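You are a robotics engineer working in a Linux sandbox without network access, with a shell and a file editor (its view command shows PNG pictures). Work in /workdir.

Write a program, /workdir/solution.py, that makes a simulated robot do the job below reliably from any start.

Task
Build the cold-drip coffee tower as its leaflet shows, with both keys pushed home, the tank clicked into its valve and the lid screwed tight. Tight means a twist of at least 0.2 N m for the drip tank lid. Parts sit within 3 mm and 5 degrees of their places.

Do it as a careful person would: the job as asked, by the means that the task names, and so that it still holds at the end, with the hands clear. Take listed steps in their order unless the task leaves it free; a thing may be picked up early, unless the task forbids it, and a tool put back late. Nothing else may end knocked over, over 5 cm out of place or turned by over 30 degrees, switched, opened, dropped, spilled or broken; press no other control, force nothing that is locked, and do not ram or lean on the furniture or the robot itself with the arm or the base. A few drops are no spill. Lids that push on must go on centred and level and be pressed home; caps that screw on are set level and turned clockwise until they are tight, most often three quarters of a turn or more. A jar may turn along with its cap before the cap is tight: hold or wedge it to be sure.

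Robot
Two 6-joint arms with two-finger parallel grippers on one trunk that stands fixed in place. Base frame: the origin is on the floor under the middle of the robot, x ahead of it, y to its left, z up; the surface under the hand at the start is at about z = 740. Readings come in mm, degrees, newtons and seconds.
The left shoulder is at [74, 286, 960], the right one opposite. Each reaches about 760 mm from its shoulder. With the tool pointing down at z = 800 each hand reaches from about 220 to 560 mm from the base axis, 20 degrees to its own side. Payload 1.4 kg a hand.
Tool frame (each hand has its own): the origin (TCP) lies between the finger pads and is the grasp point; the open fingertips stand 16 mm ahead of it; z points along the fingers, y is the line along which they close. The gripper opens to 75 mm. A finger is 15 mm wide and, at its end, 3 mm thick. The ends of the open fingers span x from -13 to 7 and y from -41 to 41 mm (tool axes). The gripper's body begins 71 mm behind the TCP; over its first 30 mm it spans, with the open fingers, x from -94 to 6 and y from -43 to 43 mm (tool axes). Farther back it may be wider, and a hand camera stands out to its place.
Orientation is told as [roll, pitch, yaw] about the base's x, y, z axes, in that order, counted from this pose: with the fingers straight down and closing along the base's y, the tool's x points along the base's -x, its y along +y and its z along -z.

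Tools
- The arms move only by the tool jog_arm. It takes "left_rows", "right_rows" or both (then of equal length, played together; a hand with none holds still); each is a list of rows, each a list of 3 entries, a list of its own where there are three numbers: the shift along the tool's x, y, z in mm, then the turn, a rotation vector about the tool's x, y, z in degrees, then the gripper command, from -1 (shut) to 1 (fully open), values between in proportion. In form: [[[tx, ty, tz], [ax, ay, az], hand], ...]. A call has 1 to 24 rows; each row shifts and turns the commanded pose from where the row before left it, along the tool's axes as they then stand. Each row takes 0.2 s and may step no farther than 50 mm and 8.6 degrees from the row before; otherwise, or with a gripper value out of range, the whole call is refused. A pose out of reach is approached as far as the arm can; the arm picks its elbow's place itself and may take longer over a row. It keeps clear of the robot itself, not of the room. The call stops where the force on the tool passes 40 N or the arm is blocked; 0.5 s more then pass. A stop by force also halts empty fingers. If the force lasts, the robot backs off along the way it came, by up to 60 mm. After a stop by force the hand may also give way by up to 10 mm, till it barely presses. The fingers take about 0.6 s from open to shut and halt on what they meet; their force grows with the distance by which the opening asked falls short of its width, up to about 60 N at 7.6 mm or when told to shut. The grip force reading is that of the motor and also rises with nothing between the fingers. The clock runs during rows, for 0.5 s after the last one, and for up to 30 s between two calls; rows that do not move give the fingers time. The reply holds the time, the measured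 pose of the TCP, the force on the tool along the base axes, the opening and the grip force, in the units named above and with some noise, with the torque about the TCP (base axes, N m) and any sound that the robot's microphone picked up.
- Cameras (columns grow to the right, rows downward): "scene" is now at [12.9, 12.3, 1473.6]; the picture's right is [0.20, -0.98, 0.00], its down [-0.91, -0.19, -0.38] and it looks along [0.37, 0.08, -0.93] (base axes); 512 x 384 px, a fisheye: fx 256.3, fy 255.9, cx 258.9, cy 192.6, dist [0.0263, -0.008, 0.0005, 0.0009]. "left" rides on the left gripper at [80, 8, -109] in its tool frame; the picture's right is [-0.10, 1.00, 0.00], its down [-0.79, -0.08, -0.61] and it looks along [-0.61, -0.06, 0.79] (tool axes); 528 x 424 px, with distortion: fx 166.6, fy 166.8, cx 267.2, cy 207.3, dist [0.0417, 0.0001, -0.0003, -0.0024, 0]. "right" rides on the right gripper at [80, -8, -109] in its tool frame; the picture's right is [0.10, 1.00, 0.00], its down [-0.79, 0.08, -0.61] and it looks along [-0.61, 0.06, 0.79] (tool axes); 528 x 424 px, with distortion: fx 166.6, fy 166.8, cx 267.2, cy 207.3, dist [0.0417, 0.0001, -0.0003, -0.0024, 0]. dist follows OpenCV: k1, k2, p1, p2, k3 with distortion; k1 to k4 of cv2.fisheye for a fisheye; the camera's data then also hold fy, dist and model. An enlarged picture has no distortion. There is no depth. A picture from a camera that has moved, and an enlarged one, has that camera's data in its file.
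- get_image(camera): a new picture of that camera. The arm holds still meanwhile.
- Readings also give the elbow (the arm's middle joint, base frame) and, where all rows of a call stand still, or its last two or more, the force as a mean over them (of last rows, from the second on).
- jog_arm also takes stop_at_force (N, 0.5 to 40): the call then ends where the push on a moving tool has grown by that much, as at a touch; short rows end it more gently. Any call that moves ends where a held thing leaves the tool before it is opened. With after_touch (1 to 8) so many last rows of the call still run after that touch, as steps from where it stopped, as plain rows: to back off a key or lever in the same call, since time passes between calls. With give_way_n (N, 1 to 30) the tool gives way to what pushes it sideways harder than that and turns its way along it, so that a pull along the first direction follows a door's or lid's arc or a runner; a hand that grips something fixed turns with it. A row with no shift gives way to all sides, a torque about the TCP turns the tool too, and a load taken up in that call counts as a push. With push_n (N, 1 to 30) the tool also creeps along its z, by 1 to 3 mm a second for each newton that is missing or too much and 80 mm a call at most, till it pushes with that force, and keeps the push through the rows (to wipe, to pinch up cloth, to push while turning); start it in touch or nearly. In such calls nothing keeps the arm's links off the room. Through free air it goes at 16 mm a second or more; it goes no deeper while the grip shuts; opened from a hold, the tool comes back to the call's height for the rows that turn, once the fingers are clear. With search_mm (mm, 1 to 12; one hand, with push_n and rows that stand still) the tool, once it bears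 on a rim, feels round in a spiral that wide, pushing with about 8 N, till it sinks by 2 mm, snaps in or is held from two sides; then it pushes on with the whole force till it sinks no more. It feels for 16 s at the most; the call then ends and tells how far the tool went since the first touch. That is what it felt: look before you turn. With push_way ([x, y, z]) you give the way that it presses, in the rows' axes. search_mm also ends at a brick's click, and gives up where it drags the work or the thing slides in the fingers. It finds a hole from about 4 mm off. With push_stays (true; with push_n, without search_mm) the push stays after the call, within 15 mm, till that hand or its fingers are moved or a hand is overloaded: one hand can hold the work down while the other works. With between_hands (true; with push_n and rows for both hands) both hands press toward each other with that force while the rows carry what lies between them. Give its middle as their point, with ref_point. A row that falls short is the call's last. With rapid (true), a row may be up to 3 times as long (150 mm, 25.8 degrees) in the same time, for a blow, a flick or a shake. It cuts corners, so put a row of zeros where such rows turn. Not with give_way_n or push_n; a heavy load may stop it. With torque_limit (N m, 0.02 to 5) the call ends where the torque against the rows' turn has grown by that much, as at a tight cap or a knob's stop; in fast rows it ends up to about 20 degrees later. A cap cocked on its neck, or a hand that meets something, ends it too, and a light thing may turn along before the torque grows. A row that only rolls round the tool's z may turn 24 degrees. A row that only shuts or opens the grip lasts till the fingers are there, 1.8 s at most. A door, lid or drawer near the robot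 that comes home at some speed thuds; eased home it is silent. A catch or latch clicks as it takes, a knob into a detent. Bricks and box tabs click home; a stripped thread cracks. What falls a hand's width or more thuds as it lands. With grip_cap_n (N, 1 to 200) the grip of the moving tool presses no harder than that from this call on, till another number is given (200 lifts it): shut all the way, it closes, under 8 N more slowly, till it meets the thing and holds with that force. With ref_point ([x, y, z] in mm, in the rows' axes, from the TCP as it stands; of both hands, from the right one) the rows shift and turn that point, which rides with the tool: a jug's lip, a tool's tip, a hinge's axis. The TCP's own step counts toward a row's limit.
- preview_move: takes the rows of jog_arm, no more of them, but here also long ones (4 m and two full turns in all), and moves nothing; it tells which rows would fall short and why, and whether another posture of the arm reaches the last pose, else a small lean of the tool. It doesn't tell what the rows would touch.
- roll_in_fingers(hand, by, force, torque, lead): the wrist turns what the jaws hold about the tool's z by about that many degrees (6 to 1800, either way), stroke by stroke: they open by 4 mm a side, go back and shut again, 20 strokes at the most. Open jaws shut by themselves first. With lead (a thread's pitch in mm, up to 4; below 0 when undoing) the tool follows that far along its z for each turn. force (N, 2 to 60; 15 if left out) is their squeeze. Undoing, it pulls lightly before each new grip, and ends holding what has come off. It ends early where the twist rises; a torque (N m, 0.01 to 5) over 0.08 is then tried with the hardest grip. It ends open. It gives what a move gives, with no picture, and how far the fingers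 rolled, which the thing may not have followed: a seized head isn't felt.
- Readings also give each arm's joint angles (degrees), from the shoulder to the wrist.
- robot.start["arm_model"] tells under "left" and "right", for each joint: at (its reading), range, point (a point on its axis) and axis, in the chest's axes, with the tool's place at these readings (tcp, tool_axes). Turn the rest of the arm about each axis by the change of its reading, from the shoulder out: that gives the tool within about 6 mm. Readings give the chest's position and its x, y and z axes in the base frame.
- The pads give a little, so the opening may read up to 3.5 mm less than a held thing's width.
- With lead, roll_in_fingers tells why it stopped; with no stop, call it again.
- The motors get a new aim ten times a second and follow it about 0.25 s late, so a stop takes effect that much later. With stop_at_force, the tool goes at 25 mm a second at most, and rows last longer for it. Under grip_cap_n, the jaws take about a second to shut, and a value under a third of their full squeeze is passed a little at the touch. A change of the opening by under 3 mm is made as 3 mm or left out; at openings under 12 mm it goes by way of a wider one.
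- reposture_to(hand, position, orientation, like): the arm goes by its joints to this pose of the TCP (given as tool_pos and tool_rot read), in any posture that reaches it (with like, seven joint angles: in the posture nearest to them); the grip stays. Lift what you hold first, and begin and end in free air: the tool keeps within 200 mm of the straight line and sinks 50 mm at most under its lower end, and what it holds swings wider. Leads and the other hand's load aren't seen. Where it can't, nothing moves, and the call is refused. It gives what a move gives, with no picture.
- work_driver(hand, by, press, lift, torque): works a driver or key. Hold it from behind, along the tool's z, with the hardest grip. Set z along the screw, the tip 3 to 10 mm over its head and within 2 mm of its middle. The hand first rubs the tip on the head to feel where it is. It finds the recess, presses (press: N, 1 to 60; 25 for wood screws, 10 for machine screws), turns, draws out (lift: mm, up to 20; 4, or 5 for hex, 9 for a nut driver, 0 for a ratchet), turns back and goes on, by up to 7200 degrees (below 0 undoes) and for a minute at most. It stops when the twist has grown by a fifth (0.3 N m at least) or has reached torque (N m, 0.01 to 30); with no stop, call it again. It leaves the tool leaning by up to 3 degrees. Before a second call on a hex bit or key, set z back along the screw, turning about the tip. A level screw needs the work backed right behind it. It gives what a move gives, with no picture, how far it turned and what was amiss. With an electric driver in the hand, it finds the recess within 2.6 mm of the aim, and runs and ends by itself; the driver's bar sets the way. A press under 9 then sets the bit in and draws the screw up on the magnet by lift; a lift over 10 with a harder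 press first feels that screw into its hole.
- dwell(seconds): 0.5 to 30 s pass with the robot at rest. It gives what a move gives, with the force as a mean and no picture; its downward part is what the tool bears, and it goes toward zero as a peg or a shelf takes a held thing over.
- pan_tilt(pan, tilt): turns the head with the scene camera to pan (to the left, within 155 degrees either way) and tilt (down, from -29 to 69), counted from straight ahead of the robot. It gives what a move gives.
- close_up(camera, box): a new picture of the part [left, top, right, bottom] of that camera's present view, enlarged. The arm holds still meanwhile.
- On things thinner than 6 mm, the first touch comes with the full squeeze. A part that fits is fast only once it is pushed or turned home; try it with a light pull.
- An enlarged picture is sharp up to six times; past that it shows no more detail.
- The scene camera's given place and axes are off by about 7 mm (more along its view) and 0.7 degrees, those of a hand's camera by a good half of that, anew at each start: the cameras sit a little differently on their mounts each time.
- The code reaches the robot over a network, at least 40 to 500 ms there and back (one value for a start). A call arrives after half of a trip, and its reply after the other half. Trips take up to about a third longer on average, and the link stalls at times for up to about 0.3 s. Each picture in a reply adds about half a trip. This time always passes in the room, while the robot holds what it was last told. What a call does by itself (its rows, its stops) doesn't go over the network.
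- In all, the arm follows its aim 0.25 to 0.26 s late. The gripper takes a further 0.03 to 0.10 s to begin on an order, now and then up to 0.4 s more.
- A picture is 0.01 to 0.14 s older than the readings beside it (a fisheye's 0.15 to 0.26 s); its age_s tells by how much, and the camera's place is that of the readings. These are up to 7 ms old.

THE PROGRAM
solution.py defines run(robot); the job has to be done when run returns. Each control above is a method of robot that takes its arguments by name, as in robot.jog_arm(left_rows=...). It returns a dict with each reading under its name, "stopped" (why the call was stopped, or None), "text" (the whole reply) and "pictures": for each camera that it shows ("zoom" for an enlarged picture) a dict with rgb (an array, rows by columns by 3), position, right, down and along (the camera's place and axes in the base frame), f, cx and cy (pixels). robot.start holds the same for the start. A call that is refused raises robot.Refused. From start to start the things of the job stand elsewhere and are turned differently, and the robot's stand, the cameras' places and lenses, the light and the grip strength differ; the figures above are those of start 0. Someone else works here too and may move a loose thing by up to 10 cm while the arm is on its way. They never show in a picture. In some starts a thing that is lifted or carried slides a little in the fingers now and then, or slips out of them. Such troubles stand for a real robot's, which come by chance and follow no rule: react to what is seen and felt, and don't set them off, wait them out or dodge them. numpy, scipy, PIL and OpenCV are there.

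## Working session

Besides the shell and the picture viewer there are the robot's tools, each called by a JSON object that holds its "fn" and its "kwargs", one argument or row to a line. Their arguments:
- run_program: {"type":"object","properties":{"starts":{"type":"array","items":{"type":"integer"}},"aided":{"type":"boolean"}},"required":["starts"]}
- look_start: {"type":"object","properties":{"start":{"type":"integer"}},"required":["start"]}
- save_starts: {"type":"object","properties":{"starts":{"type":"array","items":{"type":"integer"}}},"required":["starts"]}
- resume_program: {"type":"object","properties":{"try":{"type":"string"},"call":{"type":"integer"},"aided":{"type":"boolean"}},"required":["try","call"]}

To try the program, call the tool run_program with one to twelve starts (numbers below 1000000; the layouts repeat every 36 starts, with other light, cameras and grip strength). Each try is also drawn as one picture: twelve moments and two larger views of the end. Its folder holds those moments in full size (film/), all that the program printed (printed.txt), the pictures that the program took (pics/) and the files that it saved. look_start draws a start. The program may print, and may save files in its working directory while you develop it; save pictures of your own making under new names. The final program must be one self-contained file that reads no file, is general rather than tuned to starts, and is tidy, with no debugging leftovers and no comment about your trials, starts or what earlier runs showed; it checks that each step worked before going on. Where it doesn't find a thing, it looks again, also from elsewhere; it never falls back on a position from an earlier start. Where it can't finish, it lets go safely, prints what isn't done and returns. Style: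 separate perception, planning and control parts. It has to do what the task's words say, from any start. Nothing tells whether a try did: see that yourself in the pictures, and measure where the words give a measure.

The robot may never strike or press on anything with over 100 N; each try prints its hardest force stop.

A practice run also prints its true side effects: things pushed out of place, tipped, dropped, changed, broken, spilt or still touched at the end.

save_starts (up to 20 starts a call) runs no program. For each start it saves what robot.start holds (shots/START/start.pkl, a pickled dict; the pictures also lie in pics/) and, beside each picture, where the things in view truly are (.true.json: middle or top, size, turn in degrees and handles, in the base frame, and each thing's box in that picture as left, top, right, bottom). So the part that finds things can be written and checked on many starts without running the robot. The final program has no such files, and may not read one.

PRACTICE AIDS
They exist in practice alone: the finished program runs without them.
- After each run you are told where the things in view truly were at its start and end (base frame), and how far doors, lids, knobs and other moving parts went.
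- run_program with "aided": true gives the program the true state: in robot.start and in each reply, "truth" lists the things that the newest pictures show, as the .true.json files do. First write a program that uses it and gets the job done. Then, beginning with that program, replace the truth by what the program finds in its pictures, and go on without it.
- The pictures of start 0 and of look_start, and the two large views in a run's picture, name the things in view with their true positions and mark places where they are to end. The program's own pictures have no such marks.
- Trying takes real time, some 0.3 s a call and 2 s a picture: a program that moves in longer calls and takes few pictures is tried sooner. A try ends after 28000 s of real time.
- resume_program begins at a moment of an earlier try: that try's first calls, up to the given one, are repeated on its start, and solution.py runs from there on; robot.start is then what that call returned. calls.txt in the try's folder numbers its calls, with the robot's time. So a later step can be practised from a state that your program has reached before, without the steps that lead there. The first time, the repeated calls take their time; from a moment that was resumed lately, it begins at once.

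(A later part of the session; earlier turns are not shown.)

```bash
cd /workdir && cat src/40_fit.py src/45_find.py
```

```text
# =============================================================================
# Perception: fitting the models to pictures
# =============================================================================

class View:
    """An enlarged picture, free of distortion, and the frame of the camera that took it."""

    DIRECTIONS = 8

    def __init__(self, picture, camera):
        self.rgb, self.camera = picture['rgb'], camera
        self.f, self.centre = float(picture['f']), np.array([picture['cx'], picture['cy']], float)
        self.size = np.array(self.rgb.shape[1::-1])
        self.image = cv2.GaussianBlur(255 * (self.rgb.astype(np.float32) / 255) ** 0.8, (0, 0), 0.8)
        self.dx = cv2.Sobel(self.image, cv2.CV_32F, 1, 0) / 4
        self.dy = cv2.Sobel(self.image, cv2.CV_32F, 0, 1) / 4
        self.grain = max(0.6, float(np.percentile(np.sqrt((self.dx ** 2 + self.dy ** 2).sum(2)), 35)))
        self._distances = None

    def project(self, points):
        local = self.camera.world().local(points)
        return self.centre + self.f * local[..., :2] / np.maximum(local[..., 2:], 1.0)

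    def inside(self, pixels, border=4):
        return ((pixels > border) & (pixels < self.size - 1 - border)).all(-1)

    def distances(self):
        """For each direction, how far every pixel is from an edge that faces that way."""
        if self._distances is None:
            dx, dy = (cv2.GaussianBlur(d, (0, 0), 0.8) for d in (self.dx, self.dy))
            found = cv2.Canny((16 * dx).astype(np.int16), (16 * dy).astype(np.int16),
                              16 * 1.2 * self.grain, 16 * 2.2 * self.grain, L2gradient=True) > 0
            facing = np.arctan2(2 * (dx * dy).sum(2), (dx * dx - dy * dy).sum(2)) / (2 * np.pi)
            self._distances = np.stack([
                cv2.distanceTransform(
                    np.uint8(~(found & (np.abs((facing - k / self.DIRECTIONS + 0.5) % 1 - 0.5) < 0.1))),
                    cv2.DIST_L2, 3) for k in range(self.DIRECTIONS)])
        return self._distances

    def edge_offsets(self, pixels, normals, kinds, reach):
        """How far along its normal each pixel is from the likeliest edge, and how clear that is."""
        span = np.arange(-reach - 3.0, reach + 3.01, 0.5, dtype=np.float32)
        across = np.c_[-normals[:, 1], normals[:, 0]]
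        profile = 0
        for side in (-2.4, -1.2, 0.0, 1.2, 2.4):
            at = np.float32((pixels + side * across)[:, None] + span[:, None] * normals[:, None])
            profile = profile + cv2.remap(self.image, at[..., 0], at[..., 1], cv2.INTER_LINEAR,
                                          borderMode=cv2.BORDER_REPLICATE) / 5
        step = np.linalg.norm(profile[:, 7:-3] - profile[:, 3:-7], axis=2)
        red = profile[..., 0]
        line = 1.5 * (red[:, 5:-5] - (red[:, :-10] + red[:, 10:]) / 2 - np.abs(red[:, :-10] - red[:, 10:]) / 4)
        response = np.where(kinds[:, None] == WHITE_LINE, np.maximum(line, 0), step)
        before, peak, after = response[:, :-2], response[:, 1:-1], response[:, 2:]
        where = span[6:-6] + 0.25 * (before - after) / np.minimum(before - 2 * peak + after, -1e-6)
        clear = peak ** 2 / (peak ** 2 + (2.5 * self.grain) ** 2) * ((peak >= before) & (peak > after))
        worth = clear * (peak + 1e-6) ** 0.25 * np.exp(-0.5 * (span[6:-6] / (0.6 * reach)) ** 2)
        rows, best = np.arange(len(pixels)), worth.argmax(1)
        return np.clip(where[rows, best], -reach, reach), clear[rows, best]


def spread(*sigmas):
    """Columns that span how far a frame may be off: three shifts and three turns in its own axes."""
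    return np.diag(np.array(sigmas, float))[:, np.array(sigmas) > 0]


class Fit:
    """Moves the free frames until the bodies' edges lie on those of the pictures.

    free maps each frame to its spread; blockers are bodies that only hide things.
    """

    EDGE_NOISE = 1.5

    def __init__(self, views, bodies, free, blockers=()):
        self.views, self.bodies, self.free = list(views), list(bodies), dict(free)
        self.blockers = [b for b in dict.fromkeys(self.bodies + list(blockers)) if not b.shape.glass]
        self.start = {frame: frame.pose for frame in self.free}
        ends = np.cumsum([0] + [s.shape[1] for s in self.free.values()])
        self.slot = {frame: slice(a, b) for frame, a, b in zip(self.free, ends, ends[1:])}
        self.x = np.zeros(ends[-1])
        self.covariance = np.eye(ends[-1])
        self.sets, self.hits = [], []

    def apply(self, x):
        self.x = x
        for frame, columns in self.free.items():
            frame.pose = self.start[frame].stepped(columns @ x[self.slot[frame]])

    def collect(self, views=None, bodies=None):
        """Lists, for each picture and body, the edge samples that should show."""
        self.sets = []
        for view, body in itertools.product(views or self.views, bodies or self.bodies):
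            eye, pose = view.camera.world().p, body.world()
            points, tangents, kinds = body.shape.edges(pose.local(eye))
            world = pose(points)
            keep = np.flatnonzero(view.inside(view.project(world)) & (world[:, 2] > TABLE - 8)
                                  & (view.camera.world().local(world)[:, 2] > 25))
            for other in self.blockers:
                if len(keep):
                    keep = keep[~hidden(other, eye, world[keep], -0.7 if other is body else 0.3)]
            if len(keep):
                self.sets.append((view, body, points[keep], tangents[keep], kinds[keep]))

    def linearise(self, view, body, points, tangents):
        """Pixels and normals of edge samples, and how the pixels move with the unknowns."""
        pose, camera = body.world(), view.camera.world()
        world = pose(points)
        local = camera.local(world)
        depth = np.maximum(local[:, 2:], 1.0)
        lens = view.f / depth[:, :, None] * (camera.R.T[:2] - (local[:, :2] / depth)[:, :, None] * camera.R.T[2])
        along = unit((lens @ (tangents @ pose.R.T)[:, :, None])[..., 0])
        slopes = np.zeros((len(points), 2, len(self.x)))
        for sign, chain in ((1, body.chain()), (-1, view.camera.chain())):
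            for frame in chain:
                if frame in self.free:
                    at = frame.world()
                    swing = np.radians(np.cross((world - at.p)[:, None], lens))
                    slopes[:, :, self.slot[frame]] += sign * np.dstack([lens @ at.R, swing @ at.R]) @ self.free[frame]
        return view.centre + view.f * local[:, :2] / depth, np.c_[-along[:, 1], along[:, 0]], slopes

    def search(self, tries=1200, frames=None, views=None, bodies=None):
        """Finds the rough answer by trying many at once, with ever sharper eyes; for some of it, if that is given."""
        self.collect(views, bodies)
        total = sum(len(s[2]) for s in self.sets)
        if total < 8:
            return self
        parts, every, moving = [], max(1, total // 350), np.zeros(len(self.x))
        for frame in frames or self.free:
            moving[self.slot[frame]] = 1
        for view, body, points, tangents, _ in self.sets:
            pixels, normals, slopes = self.linearise(view, body, points[::every], tangents[::every])
            slopes *= moving
            facing = np.round(np.arctan2(normals[:, 1], normals[:, 0]) / np.pi * view.DIRECTIONS)
            parts.append((view, np.float32(pixels), facing.astype(int) % view.DIRECTIONS, np.float32(slopes)))
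        slopes = np.concatenate([p[3] for p in parts]).reshape(-1, len(self.x))
        power, axes = np.linalg.eigh(2 * slopes.T @ slopes / len(slopes))
        swing = np.sqrt(np.maximum(power, 1e-9))
        random = np.random.default_rng(len(slopes))
        blur = float(np.clip(swing.max() / 4, 1.5, 9.0))
        steps = 1.2 * random.standard_normal((2 * tries, len(self.x))) * np.minimum(1, swing / blur) @ axes.T
        steps[0] = 0
        for level in range(7):
            score = -0.004 * ((self.x + steps) ** 2).sum(1)
            for view, pixels, facing, slope in parts:
                at = np.rint(pixels[:, :, None] + slope @ np.float32(steps.T)).astype(np.int32)
                far = view.distances()[facing[:, None], at[:, 1].clip(0, view.size[1] - 1),
                                       at[:, 0].clip(0, view.size[0] - 1)]
                score += (1 / (1 + (far / blur) ** 2)).sum(0) / (len(slopes) / 2)
            best = steps[np.argsort(-score)[:max(6, 60 >> level)]]
            jitter = random.standard_normal((tries, len(self.x))) * np.minimum(0.5, 0.8 * blur / swing) @ axes.T
            steps = np.vstack([best, best[random.integers(len(best), size=tries)]
                               + jitter * random.uniform(0.2, 1.0, (tries, 1))])
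            blur = max(1.2, 0.65 * blur)
        self.apply(self.x + best[0] * moving)
        return self

    def refine(self, reaches=(5, 4, 3, 2, 2)):
        """Least squares on the edges nearby; notes how well each body is borne out."""
        for turn, reach in enumerate(reaches):
            if turn in (0, 2):
                self.collect()
            if not self.sets:
                break
            rows = []
            for view, body, points, tangents, kinds in self.sets:
                pixels, normals, slopes = self.linearise(view, body, points, tangents)
                rows.append(((normals[:, :, None] * slopes).sum(1), *view.edge_offsets(pixels, normals, kinds, reach)))
            slopes, offsets, clear = (np.concatenate(c) for c in zip(*rows))
            step = np.zeros(len(self.x))
            for _ in range(4):
                weight = clear / (1 + ((offsets - slopes @ step) / (0.3 * reach)) ** 2) / self.EDGE_NOISE ** 2
                self.covariance = np.linalg.inv((slopes.T * weight) @ slopes + np.eye(len(step)))
                step = self.covariance @ (slopes.T @ (weight * offsets) - self.x)
            self.apply(self.x + step)
            self.hits = [(view, body, clarity * (np.abs(offset - slope @ step) < 1.3))
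                         for (view, body, *_), (slope, offset, clarity) in zip(self.sets, rows)]
        return self

    def seen(self, bodies, views=None):
        """How many edge samples of these bodies should show."""
        return sum(len(hits) for view, body, hits in self.hits if body in bodies and view in (views or self.views))

    def support(self, bodies, views=None):
        """The share of those samples that the pictures bear out."""
        found = sum(hits.sum() for view, body, hits in self.hits if body in bodies and view in (views or self.views))
        return float(found) / (self.seen(bodies, views) + 5)

    def undo(self):
        self.apply(np.zeros(len(self.x)))


def hidden(body, eye, points, grow):
    """Which points a body hides from an eye."""
    pose = body.world()
    eye, points = pose.local(eye), pose.local(points)
    sight = unit(points - eye)
    result = np.zeros(len(points), bool)
    for solid in body.shape.solids:
        near = np.flatnonzero(np.linalg.norm(np.cross(sight, solid.middle - eye), axis=1) < solid.radius + 2)
        if len(near):
            result[near] |= solid.hides(eye, points[near], grow)
    return result


# =============================================================================
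# Perception: finding things on the table
# =============================================================================

TABLE_COLOUR = np.array([80.0, 130.0, 175.0])


class TableMap(View):
    """Pictures from one viewpoint, redrawn as by a camera there that looks straight down."""

    SCALE = 0.9
    FAR, NEAR, LEFT, RIGHT = 880.0, 130.0, 660.0, -680.0

    def __init__(self, views):
        self.views, self.eye = views, views[0].camera.world().p
        ys, xs = np.meshgrid(np.arange(self.LEFT, self.RIGHT, -self.SCALE), np.arange(self.FAR, self.NEAR, -self.SCALE))
        self.spots = np.dstack([xs, ys, np.full_like(xs, TABLE)])
        total, weight = np.zeros(self.spots.shape, np.float32), np.zeros(xs.shape, np.float32)
        for view in views:
            at = np.float32(view.project(self.spots))
            share = np.clip(np.minimum(at, view.size - 1 - at).min(2) / 20, 0, 1).astype(np.float32) * view.f ** 2
            share *= view.camera.world().local(self.spots)[..., 2] > 25
            tile = np.float32(cv2.remap(view.rgb, at[..., 0], at[..., 1], cv2.INTER_LINEAR)) + 1
            both = (share > 0) & (weight > 0)
            if both.sum() > 500:
                tile *= np.median(total[both] / weight[both, None] / tile[both], axis=0)
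            total += tile * share[..., None]
            weight += share
        self.covered = weight > 0
        rgb = total / np.maximum(weight, 1e-6)[..., None]
        blue = (rgb[..., 2] > 1.3 * rgb[..., 0]) & (rgb[..., 2] > 70)
        if blue.sum() > 500:
            rgb *= TABLE_COLOUR / np.median(rgb[blue], axis=0)
        picture = {'rgb': np.uint8(rgb.clip(0, 255)), 'f': (self.eye[2] - TABLE) / self.SCALE,
                   'cx': (self.LEFT - self.eye[1]) / self.SCALE, 'cy': (self.FAR - self.eye[0]) / self.SCALE}
        super().__init__(picture, Frame(Pose(self.eye, np.c_[-Y, -X, -Z])))
        self.masks = self.sort_colours()
        self.table, self.foreign = self.outline()

    def sort_colours(self):
        red, green, blue = cv2.split(np.log(cv2.GaussianBlur(np.float32(self.rgb), (0, 0), 1.2) + 4))
        warmth, tint, light = red - blue, green - (red + blue) / 2, np.exp(green)
        masks = {'wood': (warmth > 0.05) & (warmth < 1.1) & (np.abs(tint) < 0.2) & (light < 160),
                 'red': (warmth > 0.5) & (tint < -0.2),
                 'brass': (warmth > 0.4) & (tint > 0.25),
                 'black': (warmth < 0.05) & (light < 72),
                 'pale': (np.abs(warmth) < 0.42) & (light > 125),
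                 'blue': (warmth < -0.6) & (light > 60)}
        masks['steel'] = masks['black'] | (np.abs(warmth + 0.25) < 0.3)
        plain, teal = np.float32(masks['blue']), green - blue
        usual = cv2.blur(teal * plain, (151, 151)) / np.maximum(cv2.blur(plain, (151, 151)), 1e-3)
        masks['glass'] = closed((teal > np.minimum(usual + 0.03, -0.2)) & (light > 60), 11)
        return {name: mask & self.covered for name, mask in masks.items()}

    def outline(self):
        """Masks of the table top and of the big pale things on it."""
        table, foreign = np.zeros((2, *self.covered.shape), np.uint8)
        patches = [c for c in outlines(opened(self.masks['blue'], 21)) if cv2.contourArea(c) > 8000]
        if patches:
            cv2.fillConvexPoly(table, cv2.convexHull(np.vstack(patches)), 1)
        _, labels = cv2.connectedComponents(np.uint8(~closed(self.masks['pale'], 7) & self.covered))
        enclosed = labels != np.bincount(labels[self.masks['blue']], minlength=1).argmax()
        for contour in outlines(opened(closed(enclosed & self.covered, 15), 81)):
            cv2.fillConvexPoly(foreign, cv2.convexHull(contour), 1)
        return table > 0, foreign > 0

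    def lookup(self, image, pixels):
        at = np.rint(pixels).astype(int)
        return image[at[..., 1].clip(0, self.size[1] - 1), at[..., 0].clip(0, self.size[0] - 1)]

    def scan(self, kind, rest, taken, near=None):
        """The likeliest poses of a part that rests so, best first; taken masks what is spoken for."""
        shape = SHAPES[kind]
        mask = self.masks[COLOURS[kind]] & ~taken
        pitch = 4.0 if shape.radius > 80 else 2.5
        upright_round = shape.round and abs(rest[2, 2]) > 0.99
        span = 180 if COLOURS[kind] == 'wood' and kind != 'upright' else 360
        yaws = [0.0] if upright_round else np.arange(0, span, 4.0 if shape.radius > 80 else 10.0)
        spots = self.spots[::round(pitch / self.SCALE), ::round(pitch / self.SCALE)].reshape(-1, 3)
        spots = spots[self.lookup(self.table & ~self.foreign, self.project(spots))]
        if near is not None:
            spots = spots[np.linalg.norm(spots[:, :2] - near[0][:2], axis=1) < near[1]]
        size = max(3, round(np.sort(np.ptp(shape.corners, axis=0))[1] / self.SCALE / 1.5))
        middles = spots + Z * (resting(shape, rest)(shape.middle)[2] - TABLE)
        density = self.lookup(cv2.blur(np.float32(mask), (size, size)), self.project(middles))
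        if kind == 'key':
            density *= self.lookup(cv2.blur(np.float32(mask), (61, 61)), self.project(middles)) < 0.45
        spots = spots[density > 0.3]
        cells = np.round(spots[:, 0] / 90) * 100 + np.round(spots[:, 1] / 90)
        found, core = [], shape.core()
        for cell, yaw in itertools.product(np.unique(cells), yaws):
            here = spots[cells == cell]
            pose = resting(shape, rz(yaw) @ rest, *here[0, :2])
            shifts = here - here[0]
            share = self.lookup(mask, self.slid(pose(core), shifts)).mean(1)
            shifts, share = shifts[share > 0.55], share[share > 0.55]
            if len(shifts):
                score = self.likeness(shape, pose, shifts, 0.7 * pitch / self.SCALE) * np.minimum(share, 0.8)
                found.append((score.max(), pose.shifted(shifts[score.argmax()])))
        best = []
        for _, pose in sorted(found, key=lambda f: -f[0])[:60]:
            if all(np.abs(pose(core) - other(core)).max() > 12 for other in best):
                best.append(pose)
        return best

    def slid(self, points, shifts):
        """The pixels of points for each of many shifts along the table."""
        return self.project(points) - shifts[:, None, 1::-1] * (self.f / (self.eye[2] - points[:, 2:]))

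    def likeness(self, shape, pose, shifts, blur):
        points, tangents, _ = shape.edges(pose.local(self.eye))
        every = max(1, len(points) // 90)
        points, tangents = pose(points[::every]), tangents[::every] @ pose.R.T
        along = self.project(points + tangents) - self.project(points)
        facing = np.round(np.arctan2(along[:, 0], -along[:, 1]) / np.pi * self.DIRECTIONS).astype(int)
        at = np.rint(self.slid(points, shifts)).astype(int).clip(0, self.size - 1)
        far = self.distances()[facing % self.DIRECTIONS, at[..., 1], at[..., 0]]
        return (1 / (1 + (far / blur) ** 2)).mean(1)

    def silhouette(self, body):
        mask = np.zeros(self.covered.shape, np.uint8)
        for solid in body.shape.solids:
            if body.world()(solid.corners)[:, 2].max() < self.eye[2] - 40:
                hull = cv2.convexHull(np.int32(self.project(body.world()(solid.corners)).clip(-4000, 4000)))
                cv2.fillConvexPoly(mask, hull, 1)
        return mask > 0

    def find(self, kind, rests, taken, blockers=(), near=None):
        """The best match for a part as (worth, pose), or (0, None)."""
        best = (0.0, None)
        for rest in rests:
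            for pose in self.scan(kind, rest, taken, near)[:10 if kind == 'key' else 5]:
                ground = Frame(Pose(pose(SHAPES[kind].middle)))
                body = Frame(ground.pose.inv() @ pose, ground, SHAPES[kind])
                fit = Fit([self], [body], {ground: spread(3, 3, 4, 1, 1, 5)}, blockers).search(300).refine((3, 2, 2))
                inside, mask = self.silhouette(body), self.masks[COLOURS[kind]] & ~taken
                rim = grown(inside, 17) & ~grown(inside, 5)
                share, spill = (mask[part].sum() / (part.sum() + 1) for part in (inside, rim))
                worth = fit.support([body]) * min(1.0, share / 0.6) * (1 - spill * (0.25 if body.shape.glass else 1))
                best = max(best, (worth, body.world()), key=lambda b: b[0])
        return best


def outlines(mask):
    return cv2.findContours(np.uint8(mask), cv2.RETR_EXTERNAL, cv2.CHAIN_APPROX_SIMPLE)[0]


def grown(mask, size):
    return cv2.dilate(np.uint8(mask), np.ones((size, size))) > 0


def closed(mask, size):
    return ~grown(~grown(mask, size), size)


def opened(mask, size):
    return ~closed(~mask, size)


class Clutter:
    """Whatever else is on the table, as areas that are taken up to some height."""

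    BATTEN, LOW, MIDDLING, TALL = 8.0, 20.0, 80.0, 300.0

    def __init__(self, table_map, parts):
        masks, ahead = table_map.masks, table_map.spots[..., 0]
        explained = np.any([table_map.silhouette(p) for p in parts], axis=0)
        rack = grown(np.any([table_map.silhouette(p) for p in parts if p.name in RACKED], axis=0), 71)
        unknown = table_map.covered & ~masks['blue'] & ~masks['black'] & (ahead > ahead[table_map.table].min() + 25)
        battens = opened(unknown & rack & ~grown(explained, 5), 3)
        unknown = opened(unknown & ~rack & ~grown(explained, 11), 7)
        coloured = opened(closed(unknown & (masks['wood'] | masks['red'] | masks['brass']), 9), 21)
        big = table_map.foreign & grown(table_map.table, 3)
        tall = big & (ahead > 640)
        tall |= unknown & (cv2.dilate(np.uint8(tall), np.ones((1, 241))) > 0)
        self.layers = [(height, cv2.distanceTransform(np.uint8(~mask), cv2.DIST_L2, 3) * TableMap.SCALE)
                       for height, mask in ((self.BATTEN, battens), (self.LOW, unknown),
                                            (self.MIDDLING, coloured | big), (self.TALL, tall))]
        self.off_table = cv2.distanceTransform(np.uint8(table_map.table), cv2.DIST_L2, 3) * TableMap.SCALE

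    def cells(self, points):
        rows, columns = self.off_table.shape
        return (np.clip((TableMap.FAR - points[:, 0]) / TableMap.SCALE, 0, rows - 1).astype(int),
                np.clip((TableMap.LEFT - points[:, 1]) / TableMap.SCALE, 0, columns - 1).astype(int))

    def gap(self, points):
        cells = self.cells(points)
        return min(np.maximum(away[cells] - 1, points[:, 2] - TABLE - height).min() for height, away in self.layers)

    def free_table(self, points):
        """How much bare table there is round the spots under these points."""
        cells = self.cells(points)
        return min(away[cells].min() for away in [self.off_table] + [away for _, away in self.layers])
```

```bash
cd /workdir && cat src/47_eyes.py src/50_space.py
```

```text
# =============================================================================
# Perception: looking with the robot's cameras
# =============================================================================

def camera_pose(picture):
    left, _, right = np.linalg.svd(np.c_[picture['right'], picture['down'], picture['along']])
    return Pose(picture['position'], left @ right)


def raw_pixels(picture, points):
    """Where points, in a camera's axes, fall in its plain picture."""
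    k, off_axis = picture['dist'], np.maximum(np.hypot(points[:, 0], points[:, 1]), 1e-9)
    angle = np.minimum(np.arctan2(off_axis, points[:, 2]), 1.25)
    r = angle if picture['model'] == 'fisheye' else np.tan(angle)
    r = r * (1 + k[0] * r ** 2 + k[1] * r ** 4)
    return points[:, :2] * (r / off_axis)[:, None] * (picture['f'], picture['fy']) + (picture['cx'], picture['cy'])


class Eyes:
    """Takes pictures and brings the scene up to date with them. A camera is an arm, or None for the head's."""

    FINDING_ORDER = ['base', 'upright', 'upright', 'wide shelf', 'narrow shelf', 'spreader', 'valve', 'lid', 'funnel',
                     'filter', 'tank', 'carafe', 'chamber', 'key', 'key']
    WOBBLE = spread(2, 2, 2, 0.35, 0.35, 0.35)
    SLIDE = spread(2.5, 0.5, 2.5, 1.5, 4, 1.5)

    def __init__(self, robot, scene):
        self.robot, self.scene = robot, scene
        self.plain = {arm: robot.start['pictures'][arm.name] for arm in scene.arms}
        self.cameras = {arm: Frame(arm.reading.inv() @ camera_pose(self.plain[arm]), arm.mount) for arm in scene.arms}
        self.head = Frame(Pose())
        self.sightings = {arm: [] for arm in scene.arms}

    def face_table(self):
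        self.robot.pan_tilt(pan=0, tilt=60)
        self.plain[None] = self.robot.get_image(camera='scene')['pictures']['scene']
        self.head.pose = Pose(self.plain[None]['position'])
        self.cameras[None] = Frame(self.head.pose.inv() @ camera_pose(self.plain[None]), self.head)

    def zoom(self, camera, point, radius):
        """An enlarged picture of what is within a radius of a point, or None if the camera faces away from it."""
        plain, frame = self.plain[camera], self.cameras[camera]
        middle = frame.world().local(point)
        pixels = raw_pixels(plain, middle + radius * np.array([X, -X, Y, -Y]))
        half = max(np.ptp(pixels, axis=0).max() / 2, 24)
        low, high = (np.clip(pixels.mean(0) + side * half, 0, plain['rgb'].shape[1::-1]).astype(int) for side in (-1, 1))
        if middle[2] < 30 or (high - low).min() < 0.7 * half:
            return None
        reply = self.robot.close_up(camera=camera.name if camera else 'scene', box=[*low.tolist(), *high.tolist()])
        picture = reply['pictures']['zoom']
        if camera:
            frame = Frame(camera.reading.inv() @ camera_pose(picture), camera.mount)
        return View(picture, frame)

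    def map_table(self):
        tiles = itertools.product((310, 630), (460, 160, -140, -460))
        return TableMap([view for view in (self.zoom(None, np.array([x, y, 750.0]), 185) for x, y in tiles) if view])

    def discover(self):
        """Finds all parts on the table; says whether that worked."""
        scene, table_map = self.scene, self.map_table()
        taken, parts = np.zeros_like(table_map.covered), []
        for kind in self.FINDING_ORDER:
            worth, pose = table_map.find(kind, RESTS[kind][:1], taken, parts)
            if worth < 0.3:
                return False
            parts.append(Frame(pose, shape=SHAPES[kind], name=kind))
            taken |= table_map.silhouette(parts[-1])
        scene.parts, scene.base = parts, parts[0]
        for part in parts:
            self.lay_down(part, RESTS[part.name][0], 8.0 if part.name in RACKED else 0.0)
        self.level_head()
        table_map = TableMap(table_map.views)
        for part in parts[1:]:
            self.refit([table_map], part, spread(5, 5, 0.5, 0.3, 0.3, 2))
        scene.clutter = Clutter(table_map, parts)
        return True

    def lay_down(self, part, rest, height):
        """Slides a part along the head camera's line of sight till it rests at a height over the table."""
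        eye, middle = self.head.pose.p, part.world()(part.shape.middle)
        pose = resting(part.shape, rz(azimuth((part.world().R @ rest.T)[:, 0])) @ rest).shifted(Z * height)
        share = (pose(part.shape.middle)[2] - eye[2]) / (middle[2] - eye[2])
        part.put(pose.shifted((eye + (middle - eye) * share) * (1, 1, 0)))

    def level_head(self):
        """Corrects the head camera's height and lean by the wooden parts, which lie level at known heights."""
        wood = [part for part in self.scene.parts if COLOURS[part.name] == 'wood']
        views = [self.zoom(None, part.world()(part.shape.middle), part.shape.radius + 15) for part in wood]
        grounds = [self.ground(part) for part in wood]
        free = {self.head: spread(0, 0, 10, 1, 1, 0), **{ground: spread(12, 12, 0.2, 0, 0, 1) for ground in grounds}}
        Fit([view for view in views if view], wood, free, self.scene.parts).refine((7, 6, 5, 4, 3, 2, 2))
        for part in wood:
            part.attach(None)

    @staticmethod
    def ground(part):
        """Hangs a part on a level frame at its middle, about which a fit can move it."""
        part.attach(Frame(Pose(part.world()(part.shape.middle))))
        return part.parent

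    def refit(self, views, part, freedom, wobbling=(), least=0.0):
        """Fits a part that isn't held to pictures, keeps the result if it is borne out, and tells how well it is."""
        parent, ground = part.parent, self.ground(part)
        bodies = self.scene.carried(part)
        fit = Fit(views, bodies, {ground: freedom, **{arm.tool: self.WOBBLE for arm in wobbling}}, self.scene.bodies())
        support = fit.search().refine().support(bodies)
        if support < least:
            fit.undo()
        part.attach(parent)
        return support

    def sight_base(self, arm):
        """Learns more of an arm's errors from where its camera sees the base; says whether it saw it."""
        base = self.scene.base
        view = self.zoom(arm, base.world()(24 * Z), 135)
        slopes = arm.slopes(arm.q, arm.lag)
        doubt = np.linalg.cholesky(slopes @ arm.covariance @ slopes.T + self.WOBBLE ** 2 / 4)
        for tries in (2000, 5000) if view else ():
            fit = Fit([view], [base], {arm.mount: doubt}, self.scene.bodies())
            fit.search(tries).search().refine((8, 6, 4, 3, 2, 2))
            seen_at = arm.mount.world()
            fit.undo()
            if fit.support([base]) > 0.65 and fit.seen([base]) > 120:
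                noise = doubt @ fit.covariance @ doubt.T + np.diag([0.3, 0.3, 0.3, 0.04, 0.04, 0.04]) ** 2
                self.sightings[arm].append((arm.q, arm.lag, seen_at, noise))
                arm.calibrate(self.sightings[arm])
                return True
        return False

    def check_base(self):
        """Follows small shifts of the tower; says whether it is still about where it was."""
        base = self.scene.base
        view = self.zoom(None, base.world()(24 * Z), 130)
        ground = self.ground(base)
        fit = Fit([view], [base], {ground: spread(3, 3, 0, 0, 0, 1.5)}, self.scene.bodies()).search().refine()
        found = fit.support([base]) > 0.55
        if not found:
            fit.undo()
        base.attach(None)
        return found or fit.seen([base]) < 80

    def sight(self, arm, part):
        """Fixes a loose part in relation to a hand that hovers before it; says whether it was there."""
        reach = min(part.shape.radius, 90) + 22
        view = self.zoom(arm, part.world()(part.shape.middle), reach)
        if view is None:
            return False
        unsure = 4.0 if part.name in ('tank', 'chamber') else 0.5
        support = self.refit([view], part, spread(4, 4, unsure, unsure, unsure, 4), [arm], 0.4)
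        arm.trim()
        return support >= 0.4

    def check_grip(self, arm, loosely=1.0):
        """Finds how a hand holds its part, and tells how well that is borne out."""
        bodies = self.scene.carried(arm.grip)
        view = self.zoom(arm, arm.tool.pose(Z * 12), min(arm.held.shape.radius + 25, 85))
        fit = Fit([view], bodies, {arm.grip: self.SLIDE * loosely}, self.scene.bodies()).search(2000).refine()
        if fit.support(bodies) < 0.35:
            fit.undo()
        arm.regrip()
        return fit.support(bodies)

    def gauge(self, arm, hosts, point, radius, helper=None):
        """Fixes the part in a hand in relation to its hosts; tells how well each of the two is borne out."""
        held = self.scene.carried(arm.grip)
        views = {camera: self.zoom(camera, point, radius) for camera in [arm, None] + ([helper] if helper else [])}
        views = {camera.tool if camera else self.head: view for camera, view in views.items() if view}
        stays = {frame: frame.pose for frame in views if frame is not arm.tool}
        free = {arm.tool: self.WOBBLE, arm.grip: self.SLIDE / 2, **{frame: self.WOBBLE / 1.3 for frame in stays}}
        fit = Fit(views.values(), held + hosts, free, self.scene.bodies())
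        for frame, view in views.items():
            fit.search(600, [frame], [view], [host for host in hosts if frame not in host.chain()])
        fit.search(1000, [arm.grip] + ([] if arm.tool in views else [arm.tool]), bodies=held)
        fit.refine((5, 4, 3, 3, 2, 2))
        for frame, pose in stays.items():
            frame.pose = pose
        arm.trim()
        arm.regrip()
        return fit.support(held), fit.support(hosts)


# =============================================================================
# Planning: free room and routes
# =============================================================================

def gap_between(pose_a, a, pose_b, b, enough=40.0):
    """The room between two shapes, negative where they overlap, and told only up to enough."""
    link, gap = pose_b.inv() @ pose_a, enough
    if b.distance(link(a.middle)) - a.radius < enough:
        for points, shape in ((link(a.cloud), b), (link.local(b.cloud), a)):
            points = points[(np.abs(points - shape.middle) < shape.half + max(gap, 0.0)).all(1)]
            if len(points):
                gap = min(gap, shape.distance(points).min())
    return gap


def hand_pieces(side, tool, opening):
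    """The palm and the fingers at a pose of the tool, as (pose, shape)."""
    return [(tool, PALMS[side])] + [(tool @ Pose(Y * sign * opening / 2), shape) for sign, shape in zip((1, -1), FINGERS)]


def arm_pieces(arm, q, opening):
    return hand_pieces(arm.side, arm.place(q), opening) + list(zip(arm.limb_poses(q), LIMBS))


def backed(tool, distance):
    return tool @ Pose(-Z * distance)


def posture_cost(q):
    return max(0.0, 18 - joint_room(q)) / 6 + max(0.0, -q[1]) / 12 + (np.abs(q[3:] - (0, 90, 0)) / 110).sum() ** 2 / 2


class Space:
    """The room that an arm has while everything else stands still.

    Gaps are told less what each piece needs for itself: the palm needs more than a fingertip.
    """

    PALM_NEEDS, LIMB_NEEDS, TIP_SPARES = 3.0, 4.0, 3.0

    def __init__(self, scene, arm, without=(), extra=(), enough=40.0, height_counts=1.0):
        self.scene, self.arm, self.enough, self.height_counts = scene, arm, enough, height_counts
        left_out = arm.bodies() + scene.carried(arm.tool) + list(without)
        self.things = [(b.world(), b.shape) for b in scene.bodies() if b not in left_out] + list(extra)
        self.middles = np.array([pose(shape.middle) for pose, shape in self.things])
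        self.axes = np.array([pose.R for pose, _ in self.things])
        self.halves = np.array([shape.half for _, shape in self.things])

    def gap_of(self, pose, shape, enough, spare=0.0):
        """The gap round one shape; spare is added to its height over the table and the clutter."""
        points = pose(shape.cloud) + Z * spare
        gap = min(enough, (points[:, 2].min() - TABLE) * self.height_counts)
        if self.scene.clutter is not None:
            gap = min(gap, self.scene.clutter.gap(points))
        offsets = pose(shape.middle) - self.middles
        turns = np.abs(pose.R.T @ self.axes)
        bounds = np.maximum((np.abs((offsets[:, None] @ self.axes)[:, 0]) - self.halves - shape.half @ turns).max(1),
                            (np.abs(offsets @ pose.R) - shape.half - (turns @ self.halves[..., None])[..., 0]).max(1))
        for k in np.argsort(bounds):
            if bounds[k] >= gap or gap < 0:
                break
            if self.things[k][1] is not TRUNK or shape not in LIMBS[:2]:
                gap = min(gap, gap_between(pose, shape, *self.things[k], gap))
        return gap

    def gap(self, q, opening, load=()):
        """The least gap of the arm at these angles; load lists (pose in the tool, shape) of what it holds."""
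        if joint_room(q) < 2 or q[1] < -22:
            return -99.0
        tool, limbs = self.arm.place(q), self.arm.limb_poses(q)
        palm, *fingers = hand_pieces(self.arm.side, tool, opening)
        checks = [(*palm, 0.0, self.PALM_NEEDS)] + [(*finger, self.TIP_SPARES, 0.0) for finger in fingers]
        checks += [(tool @ pose, shape, 0.0, 0.0) for pose, shape in load]
        checks += [(pose, shape, 0.0, self.LIMB_NEEDS) for pose, shape in zip(limbs, LIMBS)]
        gap = gap_between(*palm, limbs[0], LIMBS[0], self.enough)
        for pose, shape, spare, needs in checks:
            if gap < 0:
                break
            gap = min(gap, self.gap_of(pose, shape, gap + needs, spare) - needs)
        return gap

    def gap_along(self, poses, opening, load=()):
        gap = self.enough
        for pose in poses:
            if gap >= 0:
                gap = min(gap, self.gap(self.arm.solve(pose), opening, load))
        return gap


class Router:
    """Finds ways through joint space for an arm with what it now holds."""

    LEVERS = np.array([9.0, 9.0, 8.0, 6.0, 4.5, 3.0])
    WANTED_GAP = 22.0

    def __init__(self, scene, arm, opening):
        self.arm, self.opening, self.space = arm, opening, Space(scene, arm, height_counts=0.35)
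        self.load = [(arm.tool.pose.inv() @ p.world(), p.shape) for p in scene.carried(arm.tool)]
        self.random = np.random.default_rng(0)
        self.ends, self.wanted = [], self.WANTED_GAP

    def length(self, a, b):
        return np.linalg.norm((a - b) * self.LEVERS, axis=-1)

    def gap(self, q):
        return self.space.gap(q, self.opening, self.load)

    def needed(self, q):
        """The gap to keep: close to the ends of a route, little more than they have themselves."""
        return min([self.wanted] + [gap - 1.5 + 0.06 * self.length(q, end) for end, gap in self.ends])

    def advance(self, a, b, limit=1e9):
        """How far the straight way from a to b is free, as the last angles on it."""
        total, done, last = max(self.length(a, b), 1e-6), 0.0, a
        step = 8.0
        while done < min(total, limit):
            done = min(done + step, total)
            q = a + (b - a) * (done / total)
            gap = self.gap(q)
            if gap < self.needed(q):
                break
            last, step = q, max(7.0, 1.2 * gap)
        return b if last is not a and self.length(last, b) < 1e-6 else last

    def route(self, start, goal):
        """The corners of a free way from start to goal."""
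        self.ends = [(q, self.gap(q)) for q in (start, goal)]
        if self.ends[1][1] < -50:
            raise Trouble('a pose is out of reach')
        for self.wanted, tries in ((self.WANTED_GAP, 120), (10.0, 400)):
            path = [start, goal] if self.advance(start, goal) is goal else self.connect(start, goal, tries)
            if path:
                return self.shorten(path)
        raise Trouble('there is no free way for the %s arm' % self.arm.name)

    def sample(self, start, goal):
        """Angles near those on the straight way, more often with the hand raised than lowered."""
        q = start + (goal - start) * self.random.choice([0, 1, self.random.random()])
        scale = self.random.choice([0.3, 1.0, 2.0])
        raised = self.arm.solve(self.arm.place(q).shifted(self.random.normal((-20, 0, 70), 50) * scale))
        q = q if joint_room(raised) < 2 else raised
        return np.clip(q + self.random.normal(0, (8, 5, 6, 12, 12, 15)) * scale, JOINT_LOW + 3, JOINT_HIGH - 3)

    def connect(self, start, goal, tries):
        """Grows a tree from each end till they meet."""
        trees = [[[start]], [[goal]]]
        for turn in range(tries):
            target, branches = self.sample(start, goal), []
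            for tree, limit in ((trees[turn % 2], 260.0), (trees[1 - turn % 2], 1e9)):
                branch = min(tree, key=lambda b: self.length(b[-1], target))
                reached = self.advance(branch[-1], target, limit)
                if reached is branch[-1]:
                    break
                tree.append(branch + [reached])
                branches.append(tree[-1])
                if len(branches) == 2 and reached is target:
                    path = branches[0] + branches[1][-2::-1]
                    return path if turn % 2 == 0 else path[::-1]
                target = reached
        return None

    def shorten(self, path):
        for _ in range(2 if len(path) > 2 else 0):
            path = [a + (b - a) * share for a, b in zip(path, path[1:]) for share in (0, 0.5)] + path[-1:]
            k = 0
            while k < len(path) - 2:
                for far in range(len(path) - 1, k + 1, -1):
                    if self.advance(path[k], path[far]) is path[far]:
                        del path[k + 1:far]
                        break
                k += 1
            path = path[::-1]
        return path

    def steps(self, path):
        """The way in steps of one row each: short ones where there is little room, and at the corners."""
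        steps = []
        for a, b in zip(path, path[1:]):
            total, done = self.length(a, b), 0.0
            while done < total:
                gap = self.gap(a + (b - a) * (done / total))
                done = min(total, done + float(np.clip(min(1.5 * gap, 12 + 0.5 * min(done, total - done)), 9, 42)))
                steps.append(a + (b - a) * (done / total))
        return steps


def viewpoints(arm, target, distances, count):
    """Angles of an arm, at random, at which its camera has a point in clear view beside the fingers."""
    found = []
    limits = [distances, (-120, 120), (12, 80), (-3, 20), (-25, 25), (-35, 35)]
    for distance, heading, dip, ahead, aside, roll in np.random.default_rng(2).uniform(*zip(*limits), (count, 6)):
        looking = rz(heading) @ ry(dip - 90) @ DOWN @ rz(roll)
        R = looking @ rx(aside) @ ry(ahead)
        q = arm.solve(Pose(target - looking[:, 2] * distance - R @ arm.lens, R))
        if joint_room(q) > 6 and q[1] > -12:
            found.append(q)
    return found


def calibration_tour(scene, arm, count):
    """Postures as unlike as can be, from all of which the arm's camera sees the base."""
    space, target = Space(scene, arm, enough=60.0), scene.base.world()(24 * Z)
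    choices = [q for q in viewpoints(arm, target, (230, 400), 900) if q[2] < 140 and space.gap(q, OPEN) > 55]
    choices = np.array([q for q in choices if arm.place(q)(arm.lens)[2] > 880])
    chosen = [int(np.argmin(np.abs(choices - np.median(choices, axis=0)).sum(1)))]
    while len(chosen) < min(count, len(choices)):
        chosen.append(int(np.linalg.norm(choices[:, None] - choices[chosen], axis=2).min(1).argmax()))
    tour = [choices[chosen.pop(0)]]
    while chosen:
        tour.append(choices[chosen.pop(int(np.argmin(np.abs(choices[chosen] - tour[-1]).sum(1))))])
    return tour


def lookout(scene, arm, points, eyes):
    """Angles at which an arm's camera sees these points best, and from another side than these eyes do."""
    target, options = points.mean(0), []
    blockers = [b for b in scene.bodies() if b not in arm.bodies() and not b.shape.glass]
    for q in viewpoints(arm, target, (170, 300), 1500):
        eye = arm.place(q)(arm.lens)
        sight = unit(target - eye)
        alike = max([abs(sight @ unit(target - other)) for other in eyes], default=0.0)
        options.append((norm(target - eye) / 100 + 2 * alike ** 2 + 2 * abs(sight[2] + 0.45) + posture_cost(q) / 3, q, eye))
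    space, best = Space(scene, arm), (math.inf, None)
    for cost, q, eye in sorted(options, key=lambda o: o[0])[:150]:
        if cost < best[0] and space.gap(q, OPEN) > 30:
            cost += 6 * np.any([hidden(body, eye, points, -0.5) for body in blockers], axis=0).mean()
            best = min(best, (cost, q), key=lambda b: b[0])
    return best[1]
```

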